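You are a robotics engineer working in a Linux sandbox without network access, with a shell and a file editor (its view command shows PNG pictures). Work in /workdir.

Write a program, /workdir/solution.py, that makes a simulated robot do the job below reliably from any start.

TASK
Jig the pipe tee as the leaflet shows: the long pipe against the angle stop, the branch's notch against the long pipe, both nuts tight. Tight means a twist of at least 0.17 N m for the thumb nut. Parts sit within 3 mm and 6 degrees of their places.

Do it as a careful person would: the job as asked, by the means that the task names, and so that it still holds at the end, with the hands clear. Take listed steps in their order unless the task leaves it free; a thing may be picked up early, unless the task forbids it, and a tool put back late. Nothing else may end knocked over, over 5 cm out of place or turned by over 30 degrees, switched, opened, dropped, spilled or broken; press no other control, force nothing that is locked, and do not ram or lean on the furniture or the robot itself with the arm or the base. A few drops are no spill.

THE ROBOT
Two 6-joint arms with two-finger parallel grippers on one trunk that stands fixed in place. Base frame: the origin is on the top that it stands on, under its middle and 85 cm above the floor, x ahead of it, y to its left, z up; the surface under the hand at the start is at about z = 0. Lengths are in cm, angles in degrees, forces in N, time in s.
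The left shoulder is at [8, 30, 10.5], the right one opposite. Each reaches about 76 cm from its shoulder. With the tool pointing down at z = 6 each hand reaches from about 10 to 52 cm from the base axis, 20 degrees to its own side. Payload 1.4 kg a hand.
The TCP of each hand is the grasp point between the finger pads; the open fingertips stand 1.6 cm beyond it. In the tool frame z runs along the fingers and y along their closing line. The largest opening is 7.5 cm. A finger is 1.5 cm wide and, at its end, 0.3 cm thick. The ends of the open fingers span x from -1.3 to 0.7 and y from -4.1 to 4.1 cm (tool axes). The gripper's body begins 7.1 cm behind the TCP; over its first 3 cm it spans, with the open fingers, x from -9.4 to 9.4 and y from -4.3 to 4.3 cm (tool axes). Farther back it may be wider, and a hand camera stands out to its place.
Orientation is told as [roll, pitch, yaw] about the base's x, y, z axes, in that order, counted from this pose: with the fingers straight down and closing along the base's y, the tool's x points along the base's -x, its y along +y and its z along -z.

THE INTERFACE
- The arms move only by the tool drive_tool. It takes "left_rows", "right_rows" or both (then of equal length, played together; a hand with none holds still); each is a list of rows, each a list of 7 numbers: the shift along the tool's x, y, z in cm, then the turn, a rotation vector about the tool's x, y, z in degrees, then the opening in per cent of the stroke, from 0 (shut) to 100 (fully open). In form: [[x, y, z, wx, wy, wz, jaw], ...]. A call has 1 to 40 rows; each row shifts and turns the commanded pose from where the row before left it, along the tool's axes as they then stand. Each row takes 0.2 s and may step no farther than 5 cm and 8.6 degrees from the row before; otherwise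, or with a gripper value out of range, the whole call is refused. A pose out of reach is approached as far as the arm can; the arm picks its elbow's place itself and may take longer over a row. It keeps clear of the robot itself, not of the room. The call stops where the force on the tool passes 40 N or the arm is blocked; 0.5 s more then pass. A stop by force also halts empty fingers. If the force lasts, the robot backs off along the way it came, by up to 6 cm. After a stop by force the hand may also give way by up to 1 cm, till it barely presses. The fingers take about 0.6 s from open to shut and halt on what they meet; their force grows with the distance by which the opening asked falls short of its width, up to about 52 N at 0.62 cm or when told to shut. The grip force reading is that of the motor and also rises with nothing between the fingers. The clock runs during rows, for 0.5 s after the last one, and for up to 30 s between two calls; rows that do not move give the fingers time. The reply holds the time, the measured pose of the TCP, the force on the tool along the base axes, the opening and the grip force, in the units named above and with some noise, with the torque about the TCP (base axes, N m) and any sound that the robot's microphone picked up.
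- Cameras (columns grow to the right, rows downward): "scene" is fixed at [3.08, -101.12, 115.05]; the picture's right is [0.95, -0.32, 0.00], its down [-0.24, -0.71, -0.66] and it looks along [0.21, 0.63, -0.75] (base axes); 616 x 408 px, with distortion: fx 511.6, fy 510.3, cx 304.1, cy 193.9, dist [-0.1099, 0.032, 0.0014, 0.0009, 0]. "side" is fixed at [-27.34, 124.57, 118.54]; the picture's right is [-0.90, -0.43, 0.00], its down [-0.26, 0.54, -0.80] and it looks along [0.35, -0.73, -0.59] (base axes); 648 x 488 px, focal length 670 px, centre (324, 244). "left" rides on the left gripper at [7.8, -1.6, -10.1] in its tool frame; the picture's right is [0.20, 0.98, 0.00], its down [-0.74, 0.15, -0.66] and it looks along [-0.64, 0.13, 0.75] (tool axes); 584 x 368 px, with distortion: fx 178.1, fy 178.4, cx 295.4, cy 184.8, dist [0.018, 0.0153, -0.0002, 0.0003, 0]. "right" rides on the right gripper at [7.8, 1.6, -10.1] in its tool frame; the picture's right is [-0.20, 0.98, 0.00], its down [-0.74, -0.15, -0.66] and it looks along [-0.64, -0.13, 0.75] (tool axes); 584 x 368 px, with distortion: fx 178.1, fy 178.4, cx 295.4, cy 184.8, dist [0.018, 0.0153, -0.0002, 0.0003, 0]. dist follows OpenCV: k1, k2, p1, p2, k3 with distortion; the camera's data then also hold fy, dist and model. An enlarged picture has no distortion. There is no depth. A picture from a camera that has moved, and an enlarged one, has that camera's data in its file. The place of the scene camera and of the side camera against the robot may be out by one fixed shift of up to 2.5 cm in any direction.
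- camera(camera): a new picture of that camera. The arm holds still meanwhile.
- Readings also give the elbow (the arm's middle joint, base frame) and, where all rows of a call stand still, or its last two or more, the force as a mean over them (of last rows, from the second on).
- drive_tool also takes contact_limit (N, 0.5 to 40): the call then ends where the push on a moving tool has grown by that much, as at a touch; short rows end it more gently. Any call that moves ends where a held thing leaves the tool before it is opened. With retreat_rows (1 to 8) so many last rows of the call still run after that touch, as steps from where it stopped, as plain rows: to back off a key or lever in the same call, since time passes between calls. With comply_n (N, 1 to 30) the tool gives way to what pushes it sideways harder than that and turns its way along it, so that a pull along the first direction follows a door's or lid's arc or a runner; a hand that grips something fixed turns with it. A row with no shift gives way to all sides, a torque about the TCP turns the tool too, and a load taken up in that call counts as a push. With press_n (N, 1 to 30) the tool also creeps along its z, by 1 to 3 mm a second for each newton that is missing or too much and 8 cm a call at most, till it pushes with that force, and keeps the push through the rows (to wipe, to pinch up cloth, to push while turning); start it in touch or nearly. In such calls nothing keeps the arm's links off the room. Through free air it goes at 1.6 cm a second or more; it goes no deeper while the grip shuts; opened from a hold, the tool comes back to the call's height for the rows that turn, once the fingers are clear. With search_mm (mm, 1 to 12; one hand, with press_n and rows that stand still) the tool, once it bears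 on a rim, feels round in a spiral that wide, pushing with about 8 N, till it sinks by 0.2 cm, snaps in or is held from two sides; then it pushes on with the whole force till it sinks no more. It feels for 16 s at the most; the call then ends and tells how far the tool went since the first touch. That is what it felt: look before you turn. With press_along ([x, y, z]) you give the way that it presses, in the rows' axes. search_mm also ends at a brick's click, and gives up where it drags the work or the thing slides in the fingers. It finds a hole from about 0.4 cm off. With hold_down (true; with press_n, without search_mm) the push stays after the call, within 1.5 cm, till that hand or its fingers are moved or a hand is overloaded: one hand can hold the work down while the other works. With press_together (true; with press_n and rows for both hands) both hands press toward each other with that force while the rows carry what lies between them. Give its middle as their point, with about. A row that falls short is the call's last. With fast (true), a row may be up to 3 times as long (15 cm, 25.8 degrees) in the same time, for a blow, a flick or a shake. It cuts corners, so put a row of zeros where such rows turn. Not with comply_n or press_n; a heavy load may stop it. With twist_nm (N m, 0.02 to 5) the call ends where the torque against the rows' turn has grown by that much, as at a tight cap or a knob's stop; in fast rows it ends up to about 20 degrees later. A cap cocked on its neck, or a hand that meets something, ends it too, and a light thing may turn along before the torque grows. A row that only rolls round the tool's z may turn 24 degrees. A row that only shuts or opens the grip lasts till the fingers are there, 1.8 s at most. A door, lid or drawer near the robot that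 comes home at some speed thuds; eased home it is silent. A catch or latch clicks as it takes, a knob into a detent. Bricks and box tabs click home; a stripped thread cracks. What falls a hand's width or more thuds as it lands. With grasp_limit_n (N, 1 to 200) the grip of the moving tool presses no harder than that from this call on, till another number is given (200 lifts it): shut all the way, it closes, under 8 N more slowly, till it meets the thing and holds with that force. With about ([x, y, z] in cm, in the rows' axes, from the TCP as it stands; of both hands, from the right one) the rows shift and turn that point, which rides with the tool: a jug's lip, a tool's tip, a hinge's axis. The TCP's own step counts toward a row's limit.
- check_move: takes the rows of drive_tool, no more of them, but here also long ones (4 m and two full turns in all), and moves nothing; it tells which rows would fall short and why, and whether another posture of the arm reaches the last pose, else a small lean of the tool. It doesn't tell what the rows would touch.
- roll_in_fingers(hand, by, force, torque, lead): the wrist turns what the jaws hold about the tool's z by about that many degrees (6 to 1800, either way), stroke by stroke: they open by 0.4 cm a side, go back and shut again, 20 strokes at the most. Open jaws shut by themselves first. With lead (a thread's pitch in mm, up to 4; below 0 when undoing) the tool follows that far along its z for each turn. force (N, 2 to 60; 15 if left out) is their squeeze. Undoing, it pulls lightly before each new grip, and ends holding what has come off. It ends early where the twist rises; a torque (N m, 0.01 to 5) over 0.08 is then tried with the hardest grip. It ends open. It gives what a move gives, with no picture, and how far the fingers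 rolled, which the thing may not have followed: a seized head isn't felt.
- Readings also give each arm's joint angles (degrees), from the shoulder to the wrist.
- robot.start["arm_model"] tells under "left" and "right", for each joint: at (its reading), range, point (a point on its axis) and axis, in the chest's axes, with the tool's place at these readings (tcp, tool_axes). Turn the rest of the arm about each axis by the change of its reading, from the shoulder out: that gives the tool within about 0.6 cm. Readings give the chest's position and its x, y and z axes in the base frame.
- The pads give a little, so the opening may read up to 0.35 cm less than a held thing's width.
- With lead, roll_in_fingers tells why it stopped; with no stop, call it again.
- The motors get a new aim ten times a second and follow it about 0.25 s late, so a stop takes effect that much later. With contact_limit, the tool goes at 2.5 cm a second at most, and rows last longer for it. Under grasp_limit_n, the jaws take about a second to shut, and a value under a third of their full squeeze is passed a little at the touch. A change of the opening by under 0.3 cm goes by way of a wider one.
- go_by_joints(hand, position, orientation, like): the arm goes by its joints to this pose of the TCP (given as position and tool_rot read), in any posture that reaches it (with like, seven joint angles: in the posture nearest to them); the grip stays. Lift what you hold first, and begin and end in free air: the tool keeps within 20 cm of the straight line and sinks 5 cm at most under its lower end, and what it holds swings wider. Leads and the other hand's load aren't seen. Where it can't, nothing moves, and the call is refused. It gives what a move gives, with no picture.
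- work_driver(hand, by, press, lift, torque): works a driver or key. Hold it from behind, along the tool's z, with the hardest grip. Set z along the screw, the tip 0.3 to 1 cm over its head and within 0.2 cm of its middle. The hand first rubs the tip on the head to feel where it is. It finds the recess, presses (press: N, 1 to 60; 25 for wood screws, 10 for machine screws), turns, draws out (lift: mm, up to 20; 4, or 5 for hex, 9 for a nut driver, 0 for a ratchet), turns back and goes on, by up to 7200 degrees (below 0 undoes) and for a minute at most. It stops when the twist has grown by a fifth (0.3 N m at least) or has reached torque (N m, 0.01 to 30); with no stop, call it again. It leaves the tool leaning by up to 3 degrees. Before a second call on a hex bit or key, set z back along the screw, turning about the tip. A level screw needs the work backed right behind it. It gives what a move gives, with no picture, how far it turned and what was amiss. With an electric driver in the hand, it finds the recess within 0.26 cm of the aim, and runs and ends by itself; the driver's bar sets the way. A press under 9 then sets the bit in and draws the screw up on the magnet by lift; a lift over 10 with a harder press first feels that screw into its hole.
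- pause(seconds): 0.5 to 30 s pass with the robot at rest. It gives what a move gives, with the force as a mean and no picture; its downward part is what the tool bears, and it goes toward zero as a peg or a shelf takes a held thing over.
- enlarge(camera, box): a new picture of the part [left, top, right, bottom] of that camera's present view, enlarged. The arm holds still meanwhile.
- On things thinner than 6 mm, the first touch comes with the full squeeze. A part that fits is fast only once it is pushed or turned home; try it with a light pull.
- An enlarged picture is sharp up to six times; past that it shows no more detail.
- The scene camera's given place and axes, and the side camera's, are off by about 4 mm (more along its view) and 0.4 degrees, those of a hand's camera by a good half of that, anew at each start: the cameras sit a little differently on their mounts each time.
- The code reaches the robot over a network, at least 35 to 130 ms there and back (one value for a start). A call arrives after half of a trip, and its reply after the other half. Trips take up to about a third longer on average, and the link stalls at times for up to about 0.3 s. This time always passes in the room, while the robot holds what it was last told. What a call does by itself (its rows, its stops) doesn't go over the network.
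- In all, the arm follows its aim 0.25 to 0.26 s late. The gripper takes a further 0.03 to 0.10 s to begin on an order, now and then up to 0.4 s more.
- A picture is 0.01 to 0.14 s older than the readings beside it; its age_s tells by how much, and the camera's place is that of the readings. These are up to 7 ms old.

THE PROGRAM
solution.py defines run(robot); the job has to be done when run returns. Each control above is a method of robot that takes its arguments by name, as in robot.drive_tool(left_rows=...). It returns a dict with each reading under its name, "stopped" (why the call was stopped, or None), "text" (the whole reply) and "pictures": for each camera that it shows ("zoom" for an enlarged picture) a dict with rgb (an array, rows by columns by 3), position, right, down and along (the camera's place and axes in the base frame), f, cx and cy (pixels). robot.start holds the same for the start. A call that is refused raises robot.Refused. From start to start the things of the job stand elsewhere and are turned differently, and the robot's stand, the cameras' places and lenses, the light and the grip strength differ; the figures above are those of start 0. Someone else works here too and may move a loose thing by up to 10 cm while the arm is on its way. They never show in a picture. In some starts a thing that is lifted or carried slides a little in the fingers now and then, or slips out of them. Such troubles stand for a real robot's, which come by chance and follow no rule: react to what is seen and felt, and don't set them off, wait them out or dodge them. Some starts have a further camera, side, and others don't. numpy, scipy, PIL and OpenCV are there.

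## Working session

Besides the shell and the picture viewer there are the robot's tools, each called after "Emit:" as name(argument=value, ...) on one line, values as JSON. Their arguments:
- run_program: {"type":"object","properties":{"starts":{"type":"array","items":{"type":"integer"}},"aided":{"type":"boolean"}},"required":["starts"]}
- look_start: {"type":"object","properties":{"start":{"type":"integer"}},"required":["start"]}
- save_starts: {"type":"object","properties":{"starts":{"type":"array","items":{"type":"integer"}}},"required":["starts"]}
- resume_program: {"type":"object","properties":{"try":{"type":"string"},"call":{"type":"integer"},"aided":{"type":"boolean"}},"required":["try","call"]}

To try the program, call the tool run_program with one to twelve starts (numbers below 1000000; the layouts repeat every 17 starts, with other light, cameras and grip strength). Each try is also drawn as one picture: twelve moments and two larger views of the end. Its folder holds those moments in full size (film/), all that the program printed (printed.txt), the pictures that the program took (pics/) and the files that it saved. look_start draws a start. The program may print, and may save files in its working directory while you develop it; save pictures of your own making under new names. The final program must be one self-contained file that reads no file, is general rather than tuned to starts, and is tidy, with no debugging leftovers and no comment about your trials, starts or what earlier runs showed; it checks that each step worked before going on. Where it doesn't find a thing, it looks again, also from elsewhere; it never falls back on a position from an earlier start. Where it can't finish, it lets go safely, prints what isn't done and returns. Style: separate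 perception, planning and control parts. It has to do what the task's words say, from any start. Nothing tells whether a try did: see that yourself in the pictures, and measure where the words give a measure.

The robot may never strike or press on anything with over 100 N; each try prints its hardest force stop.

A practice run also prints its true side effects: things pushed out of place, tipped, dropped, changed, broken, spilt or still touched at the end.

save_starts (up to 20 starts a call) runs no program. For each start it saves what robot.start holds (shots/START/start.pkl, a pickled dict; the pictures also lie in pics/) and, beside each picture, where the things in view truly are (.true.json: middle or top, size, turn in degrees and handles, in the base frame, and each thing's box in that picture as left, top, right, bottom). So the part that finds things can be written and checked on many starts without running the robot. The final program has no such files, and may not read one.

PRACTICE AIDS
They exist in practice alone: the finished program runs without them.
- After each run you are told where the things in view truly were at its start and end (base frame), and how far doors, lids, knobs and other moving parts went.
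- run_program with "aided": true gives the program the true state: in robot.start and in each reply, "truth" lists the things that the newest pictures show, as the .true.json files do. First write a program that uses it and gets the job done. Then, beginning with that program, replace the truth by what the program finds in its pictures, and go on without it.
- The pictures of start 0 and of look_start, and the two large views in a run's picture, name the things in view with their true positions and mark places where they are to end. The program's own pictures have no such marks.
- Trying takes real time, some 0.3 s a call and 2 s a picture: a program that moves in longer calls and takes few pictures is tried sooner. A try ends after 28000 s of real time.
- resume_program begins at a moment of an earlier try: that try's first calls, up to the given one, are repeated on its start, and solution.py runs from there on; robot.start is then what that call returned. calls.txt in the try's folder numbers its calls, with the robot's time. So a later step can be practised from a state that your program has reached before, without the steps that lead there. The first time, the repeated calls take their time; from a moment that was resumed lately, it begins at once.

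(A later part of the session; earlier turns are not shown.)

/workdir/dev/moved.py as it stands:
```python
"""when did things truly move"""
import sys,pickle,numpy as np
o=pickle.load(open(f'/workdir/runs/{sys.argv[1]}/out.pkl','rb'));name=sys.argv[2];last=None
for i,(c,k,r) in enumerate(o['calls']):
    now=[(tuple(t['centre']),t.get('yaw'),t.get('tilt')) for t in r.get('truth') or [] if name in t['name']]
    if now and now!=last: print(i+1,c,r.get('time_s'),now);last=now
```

Emit:
run_program(starts=[70,72,75,77,79,81,83,82,85], aided=true)

```text
start 70: the program ran to its end; ended at 1420 s after 701 calls; force stops 28, the hardest at 50 N; side effects: none; picture: runs/027_start70/film.png
truly, at the start (base frame, cm): vee block middle [39.6, 34.2, 3.0], turned -90.0 degrees; vee block middle [33.6, 34.2, 3.0], turned -90.0 degrees; vee block middle [27.6, 34.3, 3.0], turned -90.0 degrees; angle stop middle [21.2, 34.3, 4.4], turned -90.0 degrees; locking pin middle [35.3, 40.7, 2.8], turned 10.0 degrees; locking pin middle [24.0, 42.8, 2.8], turned 177.0 degrees; long pipe middle [27.2, -25.0, 3.3], turned -80.0 degrees; notched branch pipe middle [34.6, -33.4, 3.3], turned -80.0 degrees; bridge clamp middle [32.3, -41.5, 1.8], turned -39.0 degrees; thumb nut middle [36.9, 25.7, 2.9], turned 166.0 degrees; thumb nut middle [20.2, 21.1, 2.9], turned -73.0 degrees; tooling board middle [31.1, 29.7, 1.1], turned -90.0 degrees; pipe board middle [28.1, -30.0, 1.2], turned -80.0 degrees; gas nozzle middle [51.3, -52.8, 2.7], turned -30.0 degrees; hollow metal block middle [59.2, -10.9, 5.6], turned -90.0 degrees; steel test strip middle [28.0, -54.0, 0.3], turned -87.0 degrees
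truly, at the end (base frame, cm): vee block middle [30.0, 1.0, 3.9], turned 90.0 degrees; vee block middle [37.5, 8.5, 3.9], turned 0.0 degrees; vee block middle [37.5, -11.5, 3.9], turned 180.0 degrees; angle stop middle [37.6, 13.2, 5.3], turned 0.0 degrees; locking pin middle [40.0, 13.5, 4.4], turned 39.0 degrees; locking pin middle [35.0, 13.5, 4.4], turned 101.0 degrees; long pipe middle [37.5, -1.2, 6.5], turned 0.0 degrees; notched branch pipe middle [30.6, 1.0, 6.6], turned -90.0 degrees; bridge clamp middle [37.5, -6.4, 8.2], turned 0.0 degrees; thumb nut middle [40.0, -6.5, 10.0], turned -44.0 degrees; thumb nut middle [35.0, -6.5, 10.1], turned 20.0 degrees; emergency stop knob middle [9.0, 63.4, 8.2], slid to 0.0 (shut 0.0, open 0.7); steel test strip middle [28.0, -54.0, 0.3], turned -87.0 degrees; axis far button middle [3.5, 71.2, 6.0], slid to -0.0 (shut 0.0, open 0.4); tooling board middle [31.1, 29.7, 1.1], turned -90.0 degrees; pipe board middle [28.1, -30.0, 1.2], turned -80.0 degrees
truly, parts that move: emergency stop knob slides from 0 (shut) to 7 (open) mm: 0 at the start, 0 to 0 on the way, 0 at the end; axis far button slides from 0 (shut) to 4 (open) mm: -0 at the start, -0 to -0 on the way, -0 at the end; axis home button slides from 0 (shut) to 4 (open) mm: -0 at the start, -0 to -0 on the way, -0 at the end; axis carriage slides from 0 (shut) to 1300 (open) mm: 0 at the start, 0 to 0 on the way, 0 at the end
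While setting the second locking pin: the locking pin has slipped out of the fingers.
While setting the second locking pin: the fingers met something on their way around the locking pin.
While setting the second locking pin: the fingers met something on their way around the locking pin.
While setting the second locking pin: the fingers met something on their way around the locking pin.
While setting the second locking pin: the fingers met something on their way around the locking pin.
While setting the branch: the branch pipe has slipped out of the fingers.
real 2882 cpu 177 MB 339

start 72: the program ran to its end; ended at 1330 s after 663 calls; force stops 0; side effects: none; picture: runs/027_start72/film.png
truly, at the start (base frame, cm): vee block middle [38.3, 27.8, 3.0], turned -99.0 degrees; vee block middle [30.9, 9.6, 2.1], turned 8.0 degrees; vee block middle [26.5, 29.7, 3.0], turned -99.0 degrees; angle stop middle [20.2, 30.7, 4.4], turned -99.0 degrees; locking pin middle [39.2, 10.3, 2.8], turned -164.0 degrees; locking pin middle [19.3, 0.6, 2.8], turned -29.0 degrees; long pipe middle [31.7, -38.3, 3.3], turned -93.0 degrees; notched branch pipe middle [37.1, -48.1, 3.3], turned -93.0 degrees; bridge clamp middle [18.0, -46.8, 1.8], turned -32.0 degrees; thumb nut middle [32.1, 22.0, 2.9], turned 156.0 degrees; thumb nut middle [18.2, 22.4, 2.9], turned 135.0 degrees; tooling board middle [29.2, 24.7, 1.1], turned -99.0 degrees; pipe board middle [31.4, -43.4, 1.2], turned -93.0 degrees; hollow metal block middle [59.2, -20.9, 5.6], turned -90.0 degrees; fixture plate middle [32.5, -9.0, 5.3], turned -90.0 degrees; steel base plate middle [59.4, -20.8, 0.4], turned -90.0 degrees
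truly, at the end (base frame, cm): vee block middle [37.5, -21.5, 3.9], turned 180.0 degrees; vee block middle [37.5, -1.5, 3.9], turned 0.0 degrees; vee block middle [30.0, -9.0, 3.9], turned -90.0 degrees; angle stop middle [37.6, 3.2, 5.3], turned 0.0 degrees; locking pin middle [35.0, 3.5, 4.4], turned -146.0 degrees; locking pin middle [40.0, 3.5, 4.4], turned 34.0 degrees; long pipe middle [37.5, -11.2, 6.5], turned 0.0 degrees; notched branch pipe middle [30.6, -9.0, 6.6], turned -90.0 degrees; bridge clamp middle [37.5, -16.4, 8.2], turned 0.0 degrees; thumb nut middle [35.0, -16.5, 10.1], turned -175.0 degrees; thumb nut middle [40.0, -16.5, 10.0], turned -116.0 degrees; emergency stop knob middle [9.0, 53.4, 8.2], slid to 0.0 (shut 0.0, open 0.7); axis far button middle [3.5, 61.2, 6.0], slid to -0.0 (shut 0.0, open 0.4); axis home button middle [3.5, 66.2, 6.0], slid to -0.0 (shut 0.0, open 0.4); pipe board middle [31.4, -43.4, 1.2], turned -93.0 degrees; steel test strip middle [28.0, -64.0, 0.3], turned -87.0 degrees
truly, parts that move: axis carriage slides from 0 (shut) to 1300 (open) mm: 0 at the start, 0 to 0 on the way, 0 at the end; emergency stop knob slides from 0 (shut) to 7 (open) mm: 0 at the start, 0 to 0 on the way, 0 at the end; axis far button slides from 0 (shut) to 4 (open) mm: -0 at the start, -0 to -0 on the way, -0 at the end; axis home button slides from 0 (shut) to 4 (open) mm: -0 at the start, -0 to -0 on the way, -0 at the end
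real 2819 cpu 133 MB 437

start 75: the program ran to its end; ended at 1165 s after 601 calls; force stops 0; side effects: none; picture: runs/027_start75/film.png
truly, at the start (base frame, cm): vee block middle [35.6, 49.3, 3.0], turned -89.0 degrees; vee block middle [29.6, 49.1, 3.0], turned -89.0 degrees; vee block middle [23.6, 49.0, 3.0], turned -89.0 degrees; angle stop middle [17.2, 48.9, 4.4], turned -89.0 degrees; locking pin middle [39.7, 29.4, 2.8], turned 61.0 degrees; locking pin middle [18.0, 18.4, 2.8], turned -57.0 degrees; long pipe middle [32.8, -15.0, 3.3], turned -89.0 degrees; notched branch pipe middle [39.0, -24.3, 3.3], turned -89.0 degrees; bridge clamp middle [26.3, -32.5, 1.3], turned 75.0 degrees; thumb nut middle [23.8, 38.5, 2.9], turned -89.0 degrees; thumb nut middle [19.3, 39.0, 2.9], turned -172.0 degrees; pipe board middle [33.0, -20.1, 1.2], turned -89.0 degrees; tooling board middle [27.2, 44.6, 1.1], turned -89.0 degrees; gas nozzle middle [51.3, -42.8, 2.7], turned -30.0 degrees; emergency stop knob middle [9.0, 73.4, 8.2], slid to 0.0 (shut 0.0, open 0.7); steel test strip middle [28.0, -44.0, 0.3], turned -87.0 degrees
truly, at the end (base frame, cm): vee block middle [37.5, -1.5, 3.9], turned 180.0 degrees; vee block middle [37.5, 18.5, 3.9], turned 180.0 degrees; vee block middle [30.0, 11.0, 3.9], turned 90.0 degrees; angle stop middle [37.5, 23.2, 5.3], turned 0.0 degrees; locking pin middle [35.0, 23.5, 4.4], turned 166.0 degrees; locking pin middle [40.0, 23.5, 4.4], turned 151.0 degrees; long pipe middle [37.5, 8.6, 6.6], turned 0.0 degrees; notched branch pipe middle [30.6, 11.0, 6.6], turned -90.0 degrees; bridge clamp middle [37.6, 3.6, 8.2], turned 0.0 degrees; thumb nut middle [35.0, 3.5, 10.1], turned -116.0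 degrees; thumb nut middle [40.0, 3.5, 10.0], turned 104.0 degrees; tooling board middle [27.2, 44.6, 1.1], turned -89.0 degrees; emergency stop knob middle [9.0, 73.4, 8.2], slid to 0.0 (shut 0.0, open 0.7); steel test strip middle [28.0, -44.0, 0.3], turned -87.0 degrees; steel test strip middle [27.5, -60.0, 0.3], turned -95.0 degrees; axis far button middle [3.5, 81.2, 6.0], slid to -0.0 (shut 0.0, open 0.4)
truly, parts that move: emergency stop knob slides from 0 (shut) to 7 (open) mm: 0 at the start, 0 to 0 on the way, 0 at the end; axis far button slides from 0 (shut) to 4 (open) mm: -0 at the start, -0 to -0 on the way, -0 at the end
real 2425 cpu 107 MB 342

start 77: the program ran to its end; ended at 1242 s after 640 calls; force stops 0; side effects: none; picture: runs/027_start77/film.png
truly, at the start (base frame, cm): vee block middle [36.4, 35.0, 3.0], turned -84.0 degrees; vee block middle [39.3, 43.9, 2.1], turned -2.0 degrees; vee block middle [19.3, 42.7, 2.1], turned -180.0 degrees; angle stop middle [18.1, 33.2, 4.4], turned -84.0 degrees; locking pin middle [31.4, 24.1, 3.2], turned -154.0 degrees; locking pin middle [29.6, 43.0, 2.8], turned -62.0 degrees; long pipe middle [34.7, -26.3, 3.3], turned -100.0 degrees; notched branch pipe middle [38.9, -36.6, 3.3], turned -100.0 degrees; bridge clamp middle [20.2, -32.5, 1.8], turned 19.0 degrees; thumb nut middle [26.6, 24.2, 2.9], turned 50.0 degrees; thumb nut middle [19.6, 22.8, 2.9], turned -84.0 degrees; pipe board middle [33.9, -31.3, 1.2], turned -100.0 degrees; emergency stop knob middle [9.0, 63.4, 8.2], slid to 0.0 (shut 0.0, open 0.7); tooling board middle [28.4, 29.7, 1.1], turned -84.0 degrees; axis far button middle [3.5, 71.2, 6.0], slid to -0.0 (shut 0.0, open 0.4); gas nozzle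 middle [51.3, -52.8, 2.7], turned -30.0 degrees
truly, at the end (base frame, cm): vee block middle [37.5, 8.5, 3.9], turned 180.0 degrees; vee block middle [37.5, -11.5, 3.9], turned 0.0 degrees; vee block middle [30.0, 1.0, 3.9], turned 90.0 degrees; angle stop middle [37.5, 13.2, 5.3], turned 0.0 degrees; locking pin middle [40.0, 13.5, 4.4], turned -79.0 degrees; locking pin middle [35.0, 13.5, 4.4], turned -45.0 degrees; long pipe middle [37.5, -1.2, 6.5], turned 0.0 degrees; notched branch pipe middle [30.6, 1.0, 6.6], turned -90.0 degrees; bridge clamp middle [37.5, -6.4, 8.2], turned 180.0 degrees; thumb nut middle [35.0, -6.5, 10.1], turned 114.0 degrees; thumb nut middle [40.0, -6.5, 10.0], turned -51.0 degrees; emergency stop knob middle [9.0, 63.4, 8.2], slid to 0.0 (shut 0.0, open 0.7); steel test strip middle [28.0, -54.0, 0.3], turned -87.0 degrees; axis far button middle [3.5, 71.2, 6.0], slid to -0.0 (shut 0.0, open 0.4); tooling board middle [28.4, 29.7, 1.1], turned -84.0 degrees; axis home button middle [3.5, 76.2, 6.0], slid to -0.0 (shut 0.0, open 0.4)
truly, parts that move: emergency stop knob slides from 0 (shut) to 7 (open) mm: 0 at the start, 0 to 0 on the way, 0 at the end; axis far button slides from 0 (shut) to 4 (open) mm: -0 at the start, -0 to -0 on the way, -0 at the end; axis home button slides from 0 (shut) to 4 (open) mm: -0 at the start, -0 to -0 on the way, -0 at the end; axis carriage slides from 0 (shut) to 1300 (open) mm: 0 at the start, 0 to 0 on the way, 0 at the end
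While setting the branch's vee block: the vee block is not where it was.
While setting the first thumb nut: the thumb nut has slipped out of the fingers.
real 2690 cpu 114 MB 355

start 79: the program ran to its end; ended at 1162 s after 574 calls; force stops 0; side effects: none; picture: runs/027_start79/film.png
truly, at the start (base frame, cm): vee block middle [37.2, 29.1, 3.0], turned -82.0 degrees; vee block middle [31.3, 28.2, 3.0], turned -82.0 degrees; vee block middle [25.3, 27.4, 3.0], turned -82.0 degrees; angle stop middle [19.0, 26.4, 4.4], turned -82.0 degrees; locking pin middle [22.7, 11.5, 2.8], turned 23.0 degrees; locking pin middle [32.8, 17.9, 3.2], turned -82.0 degrees; long pipe middle [33.3, -34.7, 3.3], turned -89.0 degrees; notched branch pipe middle [39.3, -44.2, 3.3], turned -89.0 degrees; bridge clamp middle [39.4, -27.4, 1.0], turned 21.0 degrees; thumb nut middle [27.8, 20.2, 2.9], turned -34.0 degrees; thumb nut middle [22.0, 20.2, 2.9], turned 87.0 degrees; pipe board middle [33.4, -39.8, 1.2], turned -89.0 degrees; tooling board middle [29.4, 23.4, 1.1], turned -82.0 degrees; hollow metal block middle [59.2, -20.9, 5.6], turned -90.0 degrees; fixture plate middle [32.5, -9.0, 5.3], turned -90.0 degrees; steel base plate middle [59.4, -20.8, 0.4], turned -90.0 degrees
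truly, at the end (base frame, cm): vee block middle [30.0, -9.0, 3.9], turned 90.0 degrees; vee block middle [37.5, -21.5, 3.9], turned 180.0 degrees; vee block middle [37.5, -1.5, 3.9], turned 0.0 degrees; angle stop middle [37.5, 3.2, 5.3], turned 0.0 degrees; locking pin middle [40.0, 3.5, 4.4], turned 79.0 degrees; locking pin middle [35.0, 3.6, 4.4], turned -56.0 degrees; long pipe middle [37.5, -11.2, 6.5], turned 0.0 degrees; notched branch pipe middle [30.5, -9.0, 6.6], turned -90.0 degrees; bridge clamp middle [37.6, -16.4, 8.2], turned 0.0 degrees; thumb nut middle [35.0, -16.5, 10.1], turned 23.0 degrees; thumb nut middle [40.0, -16.5, 10.0], turned -171.0 degrees; emergency stop knob middle [9.0, 53.4, 8.2], slid to 0.0 (shut 0.0, open 0.7); axis far button middle [3.5, 61.2, 6.0], slid to -0.0 (shut 0.0, open 0.4); axis home button middle [3.5, 66.2, 6.0], slid to -0.0 (shut 0.0, open 0.4); pipe board middle [33.4, -39.9, 1.2], turned -89.0 degrees; steel test strip middle [28.0, -64.0, 0.3], turned -87.0 degrees
truly, parts that move: axis carriage slides from 0 (shut) to 1300 (open) mm: 0 at the start, 0 to 0 on the way, 0 at the end; emergency stop knob slides from 0 (shut) to 7 (open) mm: 0 at the start, 0 to 0 on the way, 0 at the end; axis far button slides from 0 (shut) to 4 (open) mm: -0 at the start, -0 to -0 on the way, -0 at the end; axis home button slides from 0 (shut) to 4 (open) mm: -0 at the start, -0 to -0 on the way, -0 at the end
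While setting the branch: the branch pipe has slipped out of the fingers.
real 2394 cpu 139 MB 447

start 81: the program ran to its end; ended at 527 s after 249 calls; force stops 0; side effects: none; picture: runs/027_start81/film.png
truly, at the start (base frame, cm): vee block middle [34.2, 43.6, 2.1], turned 4.0 degrees; vee block middle [35.0, 36.0, 3.0], turned -90.0 degrees; vee block middle [29.0, 36.0, 3.0], turned -90.0 degrees; angle stop middle [22.6, 36.0, 4.4], turned -90.0 degrees; locking pin middle [32.7, 20.5, 2.8], turned 154.0 degrees; locking pin middle [28.3, 18.5, 2.8], turned -94.0 degrees; long pipe middle [33.0, -24.0, 3.3], turned -89.0 degrees; notched branch pipe middle [39.2, -33.3, 3.3], turned -89.0 degrees; bridge clamp middle [23.8, -41.6, 1.0], turned -160.0 degrees; thumb nut middle [33.2, 28.9, 2.9], turned -127.0 degrees; thumb nut middle [28.0, 26.9, 2.9], turned 115.0 degrees; pipe board middle [33.2, -29.0, 1.2], turned -89.0 degrees; tooling board middle [32.5, 31.5, 1.1], turned -90.0 degrees; gas nozzle middle [51.3, -52.8, 2.7], turned -30.0 degrees; hollow metal block middle [59.2, -10.9, 5.6], turned -90.0 degrees; steel test strip middle [28.0, -54.0, 0.3], turned -87.0 degrees
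truly, at the end (base frame, cm): vee block middle [37.5, -11.5, 3.9], turned 0.0 degrees; vee block middle [37.5, 8.5, 3.9], turned -180.0 degrees; vee block middle [33.8, 18.4, 1.4], turned 176.0 degrees; angle stop middle [37.5, 13.1, 5.3], turned -1.0 degrees; locking pin middle [35.0, 13.5, 4.4], turned 11.0 degrees; locking pin middle [40.0, 13.5, 4.4], turned 115.0 degrees; long pipe middle [33.0, -24.0, 3.3], turned -89.0 degrees; notched branch pipe middle [39.2, -33.3, 3.3], turned -89.0 degrees; bridge clamp middle [23.8, -41.6, 1.0], turned -160.0 degrees; thumb nut middle [33.2, 28.9, 2.9], turned -127.0 degrees; thumb nut middle [28.0, 26.9, 2.9], turned 115.0 degrees; tooling board middle [32.5, 31.5, 1.1], turned -90.0 degrees; fixture plate middle [32.5, 1.0, 5.3], turned -90.0 degrees; steel test strip middle [28.0, -54.0, 0.3], turned -87.0 degrees; steel test strip middle [27.5, -70.0, 0.3], turned -95.0 degrees; pipe board middle [33.2, -29.0, 1.2], turned -89.0 degrees
truly, parts that move: emergency stop knob slides from 0 (shut) to 7 (open) mm: 0 at the start, 0 to 0 on the way, 0 at the end; axis far button slides from 0 (shut) to 4 (open) mm: -0 at the start, -0 to -0 on the way, -0 at the end; axis home button slides from 0 (shut) to 4 (open) mm: -0 at the start, -0 to -0 on the way, -0 at the end
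While setting the vee block at the stop: the vee block has slipped out of the fingers.
While setting the branch's vee block: the vee block seems to be out of reach.
While setting the branch's vee block: the vee block seems to be out of reach.
While setting the branch's vee block: the vee block seems to be out of reach.
While setting the branch's vee block: the vee block seems to be out of reach.
While setting the branch's vee block: the vee block seems to be out of reach.
While setting the branch's vee block: the vee block seems to be out of reach.
                                                                              ^^^^^^^^^^^^^^^^^^^^^^^^^^^^^^^^^^^^^^^
RuntimeError: too many troubles

real 1117 cpu 206 MB 471

start 83: the program ran to its end; ended at 1856 s after 953 calls; force stops 0; side effects: none; picture: runs/027_start83/film.png
truly, at the start (base frame, cm): vee block middle [36.3, 28.7, 3.0], turned -89.0 degrees; vee block middle [30.3, 28.6, 3.0], turned -89.0 degrees; vee block middle [24.3, 28.5, 3.0], turned -89.0 degrees; angle stop middle [17.9, 28.4, 4.4], turned -89.0 degrees; locking pin middle [33.5, 9.0, 2.8], turned -164.0 degrees; locking pin middle [26.1, 9.7, 2.8], turned 14.0 degrees; long pipe middle [33.6, -34.7, 3.3], turned -91.0 degrees; notched branch pipe middle [39.3, -44.3, 3.3], turned -91.0 degrees; bridge clamp middle [22.1, -51.7, 1.3], turned -143.0 degrees; thumb nut middle [24.0, 21.1, 2.9], turned -118.0 degrees; thumb nut middle [17.9, 21.5, 2.9], turned 57.0 degrees; pipe board middle [33.5, -39.8, 1.2], turned -91.0 degrees; tooling board middle [27.8, 24.1, 1.1], turned -89.0 degrees; hollow metal block middle [59.2, -20.9, 5.6], turned -90.0 degrees; fixture plate middle [32.5, -9.0, 5.3], turned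 -90.0 degrees; steel base plate middle [59.4, -20.8, 0.4], turned -90.0 degrees
truly, at the end (base frame, cm): vee block middle [37.5, -21.5, 3.9], turned 180.0 degrees; vee block middle [37.5, -1.5, 3.9], turned 0.0 degrees; vee block middle [30.0, -9.0, 3.9], turned -90.0 degrees; angle stop middle [37.5, 3.2, 5.3], turned 0.0 degrees; locking pin middle [40.0, 3.5, 4.4], turned -135.0 degrees; locking pin middle [35.0, 3.5, 4.4], turned -147.0 degrees; long pipe middle [37.5, -11.2, 6.5], turned 0.0 degrees; notched branch pipe middle [30.6, -9.0, 6.6], turned -90.0 degrees; bridge clamp middle [37.6, -16.4, 8.2], turned 179.0 degrees; thumb nut middle [35.0, -16.5, 10.1], turned 118.0 degrees; thumb nut middle [40.0, -16.5, 10.0], turned -123.0 degrees; emergency stop knob middle [9.0, 53.4, 8.2], slid to 0.0 (shut 0.0, open 0.7); axis far button middle [3.5, 61.2, 6.0], slid to -0.0 (shut 0.0, open 0.4); axis home button middle [3.5, 66.2, 6.0], slid to -0.0 (shut 0.0, open 0.4); pipe board middle [33.5, -39.8, 1.2], turned -91.0 degrees; steel test strip middle [28.0, -64.0, 0.3], turned -87.0 degrees
truly, parts that move: axis carriage slides from 0 (shut) to 1300 (open) mm: 0 at the start, 0 to 0 on the way, 0 at the end; emergency stop knob slides from 0 (shut) to 7 (open) mm: 0 at the start, 0 to 0 on the way, 0 at the end; axis far button slides from 0 (shut) to 4 (open) mm: -0 at the start, -0 to -0 on the way, -0 at the end; axis home button slides from 0 (shut) to 4 (open) mm: -0 at the start, -0 to -0 on the way, -0 at the end
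While setting the branch: the branch does not sit right.
While setting the second thumb nut: the thumb nut seems to be out of reach.
While setting the second thumb nut: no thumb nut is to be found.
While setting the second thumb nut: no thumb nut is to be found.
While setting the second thumb nut: the thumb nut does not come to its place.
real 3506 cpu 290 MB 572

start 82: the program ran to its end; ended at 1157 s after 604 calls; force stops 0; side effects: none; picture: runs/027_start82/film.png
truly, at the start (base frame, cm): vee block middle [41.0, 41.0, 3.0], turned -90.0 degrees; vee block middle [35.0, 41.0, 3.0], turned -90.0 degrees; vee block middle [29.0, 41.0, 3.0], turned -90.0 degrees; angle stop middle [22.6, 41.0, 4.4], turned -90.0 degrees; locking pin middle [34.6, 24.2, 2.8], turned -68.0 degrees; locking pin middle [18.4, 30.6, 2.8], turned -57.0 degrees; long pipe middle [29.2, -19.0, 3.3], turned -90.0 degrees; notched branch pipe middle [35.1, -28.5, 3.3], turned -90.0 degrees; bridge clamp middle [30.9, -35.2, 1.0], turned 180.0 degrees; thumb nut middle [27.3, 28.9, 2.9], turned -41.0 degrees; thumb nut middle [23.0, 30.5, 2.9], turned -90.0 degrees; tooling board middle [32.5, 36.5, 1.1], turned -90.0 degrees; pipe board middle [29.2, -24.1, 1.2], turned -90.0 degrees; gas nozzle middle [51.3, -47.8, 2.7], turned -30.0 degrees; steel test strip middle [28.0, -49.0, 0.3], turned -87.0 degrees; fixture plate middle [32.5, 6.0, 5.3], turned -90.0 degrees
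truly, at the end (base frame, cm): vee block middle [30.0, 6.0, 3.9], turned 90.0 degrees; vee block middle [37.5, 13.5, 3.9], turned 180.0 degrees; vee block middle [37.5, -6.5, 3.9], turned 180.0 degrees; angle stop middle [37.5, 18.2, 5.3], turned 0.0 degrees; locking pin middle [40.0, 18.5, 4.4], turned -56.0 degrees; locking pin middle [35.0, 18.5, 4.4], turned 79.0 degrees; long pipe middle [37.5, 3.8, 6.6], turned 0.0 degrees; notched branch pipe middle [30.6, 6.0, 6.6], turned -90.0 degrees; bridge clamp middle [37.5, -1.4, 8.2], turned 179.0 degrees; thumb nut middle [35.0, -1.5, 10.1], turned 73.0 degrees; thumb nut middle [40.0, -1.5, 10.0], turned 53.0 degrees; emergency stop knob middle [9.0, 68.4, 8.2], slid to 0.0 (shut 0.0, open 0.7); steel test strip middle [28.0, -49.0, 0.3], turned -87.0 degrees; steel test strip middle [27.5, -65.0, 0.3], turned -95.0 degrees; tooling board middle [32.5, 36.5, 1.1], turned -90.0 degrees; pipe board middle [29.2, -24.0, 1.2], turned -90.0 degrees
truly, parts that move: emergency stop knob slides from 0 (shut) to 7 (open) mm: 0 at the start, 0 to 0 on the way, 0 at the end; axis far button slides from 0 (shut) to 4 (open) mm: -0 at the start, -0 to -0 on the way, -0 at the end
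While setting the bridge clamp: the bridge clamp does not sit right.
real 2591 cpu 99 MB 348

start 85: the program ran to its end; ended at 1126 s after 540 calls; force stops 0; side effects: none; picture: runs/027_start85/film.png
truly, at the start (base frame, cm): vee block middle [41.0, 26.0, 3.0], turned -90.0 degrees; vee block middle [41.5, 33.7, 2.1], turned -176.0 degrees; vee block middle [29.0, 26.0, 3.0], turned -90.0 degrees; angle stop middle [22.6, 26.0, 4.4], turned -90.0 degrees; locking pin middle [38.7, 9.2, 2.8], turned -23.0 degrees; locking pin middle [19.1, 8.2, 2.8], turned -180.0 degrees; long pipe middle [33.4, -38.0, 3.3], turned -98.0 degrees; notched branch pipe middle [37.9, -48.2, 3.3], turned -98.0 degrees; bridge clamp middle [19.9, -47.8, 2.6], turned -66.0 degrees; thumb nut middle [26.1, 18.5, 2.9], turned -171.0 degrees; thumb nut middle [21.3, 18.8, 2.9], turned -147.0 degrees; tooling board middle [32.5, 21.5, 1.1], turned -90.0 degrees; pipe board middle [32.7, -43.0, 1.2], turned -98.0 degrees; hollow metal block middle [59.2, -20.9, 5.6], turned -90.0 degrees; fixture plate middle [32.5, -9.0, 5.3], turned -90.0 degrees; steel base plate middle [59.4, -20.8, 0.4], turned -90.0 degrees
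truly, at the end (base frame, cm): vee block middle [37.5, -21.5, 3.9], turned 180.0 degrees; vee block middle [30.0, -9.0, 3.9], turned 90.0 degrees; vee block middle [37.5, -1.5, 3.9], turned 180.0 degrees; angle stop middle [37.5, 3.2, 5.3], turned 0.0 degrees; locking pin middle [40.0, 3.5, 4.4], turned 8.0 degrees; locking pin middle [35.0, 3.5, 4.4], turned 13.0 degrees; long pipe middle [37.5, -11.2, 6.5], turned 0.0 degrees; notched branch pipe middle [30.6, -9.0, 6.6], turned -90.0 degrees; bridge clamp middle [37.5, -16.4, 8.2], turned 0.0 degrees; thumb nut middle [35.0, -16.5, 10.1], turned 131.0 degrees; thumb nut middle [40.0, -16.5, 10.0], turned -115.0 degrees; emergency stop knob middle [9.0, 53.4, 8.2], slid to 0.0 (shut 0.0, open 0.7); axis far button middle [3.5, 61.2, 6.0], slid to -0.0 (shut 0.0, open 0.4); axis home button middle [3.5, 66.2, 6.0], slid to -0.0 (shut 0.0, open 0.4); pipe board middle [32.7, -43.0, 1.2], turned -98.0 degrees; steel test strip middle [28.0, -64.0, 0.3], turned -87.0 degrees
truly, parts that move: axis carriage slides from 0 (shut) to 1300 (open) mm: 0 at the start, 0 to 0 on the way, 0 at the end; emergency stop knob slides from 0 (shut) to 7 (open) mm: 0 at the start, 0 to 0 on the way, 0 at the end; axis far button slides from 0 (shut) to 4 (open) mm: -0 at the start, -0 to -0 on the way, -0 at the end; axis home button slides from 0 (shut) to 4 (open) mm: -0 at the start, -0 to -0 on the way, -0 at the end
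real 2349 cpu 113 MB 439
```

```bash
sort -n /tmp/mem.txt | tail -1; cd /workdir; grep "trouble" runs/027_start70/log.txt | cut -c1-100; grep -c "passed its limit" runs/027_start70/log.txt; grep "passed its limit" runs/027_start70/log.txt | awk '{print $2}' | tr '\n' ' '; python dev/moved.py 027_start70 "locking pin" | awk '$3>270 && $3<520' | cut -c1-120 | head -24
```

```text
2626
[120 225s 580r] trouble the locking pin has slipped out of the fingers
[144 271s 666r] trouble the fingers met something on their way around the locking pin
[159 304s 729r] trouble the fingers met something on their way around the locking pin
[174 334s 782r] trouble the fingers met something on their way around the locking pin
[189 366s 840r] trouble the fingers met something on their way around the locking pin
[375 681s 1312r] trouble the branch pipe has slipped out of the fingers
28
259s 261s 262s 264s 266s 267s 269s 291s 294s 295s 297s 299s 300s 302s 321s 324s 326s 327s 329s 330s 332s 353s 355s 357s 359s 360s 362s 364s 199 drive_tool 385.7 [((40.0, 13.5, 4.4), 40.0, 0), ((25.1, 46.9, 1.1), 166.0, 93)]
200 drive_tool 387.5 [((40.0, 13.5, 4.4), 40.0, 0), ((25.3, 46.9, 3.7), 166.0, 93)]
202 drive_tool 395.8 [((40.0, 13.5, 4.4), 40.0, 0), ((27.0, 10.0, 7.1), -64.0, 92)]
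204 drive_tool 398.2 [((40.0, 13.5, 4.4), 40.0, 0), ((26.9, 9.9, 4.9), -62.0, 90)]
206 drive_tool 399.9 [((40.0, 13.5, 4.4), 40.0, 0), ((27.0, 9.9, 4.1), -63.0, 91)]
207 drive_tool 400.9 [((40.0, 13.5, 4.4), 40.0, 0), ((26.7, 10.2, 4.1), -70.0, 95)]
208 drive_tool 401.9 [((40.0, 13.5, 4.4), 40.0, 0), ((26.3, 10.8, 4.1), 139.0, 93)]
223 drive_tool 428.5 [((40.0, 13.5, 4.4), 40.0, 0), ((26.4, 10.8, 4.1), 138.0, 93)]
224 drive_tool 430.4 [((40.0, 13.5, 4.4), 40.0, 0), ((26.5, 10.6, 6.9), 137.0, 93)]
226 drive_tool 436.6 [((40.0, 13.5, 4.4), 40.0, 0), ((34.8, 13.7, 9.5), 101.0, 2)]
228 drive_tool 438.8 [((40.0, 13.5, 4.4), 40.0, 0), ((35.1, 13.5, 7.7), 101.0, 1)]
229 drive_tool 440.4 [((40.0, 13.5, 4.4), 40.0, 0), ((35.0, 13.5, 7.6), 101.0, 1)]
231 drive_tool 443.6 [((40.0, 13.5, 4.4), 40.0, 0), ((35.0, 13.4, 4.4), 101.0, 1)]
233 drive_tool 445.8 [((40.0, 13.5, 4.4), 40.0, 0), ((35.0, 13.5, 4.4), 101.0, 0)]
266 drive_tool 495.8 [((40.0, 13.5, 4.4), 39.0, 0), ((35.0, 13.5, 4.4), 101.0, 0)]
```

```bash
cd /workdir; ls; ls src dev; wc -l src/*; cat solution.py; cat dev/cfg.json dev/x.py
```

```text
dev
pics
runs
shots
solution.py
src
src_old
start0
dev:
__pycache__
_all.py
a.png
b.png
bench.py
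cal1.pkl
cal2.pkl
calib0.py
calib1.py
calib2.py
calib3.py
cfg.json
cover.py
cover1.txt
det.py
dims.py
dims2.py
dims3.py
dims4.py
e1.py
e2.py
ed.py
ex1.py
fake.py
hooks.py
kin0.py
lg
lib.py
lt
mont.py
moved.py
nutb.py
off.py
p1.txt
p2.txt
pinb.py
plan.py
rect.py
s_close.py
sc0.png
sc1.png
sc2.png
show.py
study.py
summ.py
summ.txt
summ2.py
t.py
t_ik.py
wrap.py
x.py

src:
__pycache__
a_geometry.py
b_shapes.py
c_parts.py
d_vision.py
e_calibration.py
f_search.py
g_planning.py
h_routes.py
i_control.py
j_skills.py
k_job.py
      0 src/__pycache__
    224 src/a_geometry.py
    159 src/b_shapes.py
    368 src/c_parts.py
    235 src/d_vision.py
     64 src/e_calibration.py
    307 src/f_search.py
    178 src/g_planning.py
    166 src/h_routes.py
    249 src/i_control.py
    337 src/j_skills.py
    266 src/k_job.py
   2553 total
import sys; sys.path[:0]=['/workdir/dev']
from hooks import *
import json,resource
def run(robot):
    S=load();L=install(S,robot);log=L['log'];cfg=json.load(open('/workdir/dev/cfg.json'))
    try:
        if robot.start['time_s']>0.5:
            job,L['start']=load_state(S,robot);L['job']=job
        else:
            job=L['job']=S.Job(robot);L['start']=dict(robot.start)
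        exec(open(cfg['script']).read(),dict(S.__dict__,S=S,job=job,L=L,log=log,robot=robot,start=int(os.getcwd().split('start')[-1])))
    except Stop: log('stopped as asked')
    except Exception: log(traceback.format_exc()[-900:]);print(traceback.format_exc()[-150:])
    pickle.dump(dict(notes=L['notes'],calls=L['calls'],plate=job.scene.plate),open('out.pkl','wb'));print('real %.0f cpu %.0f MB %.0f'%(time.time()-L['t0'],time.process_time(),resource.getrusage(0).ru_maxrss/1e3))
{"script":"/workdir/dev/x.py","troubles":5}
undone=job.work();log('UNDONE',undone);job.withdraw()wc: src/__pycache__: Is a directory
```

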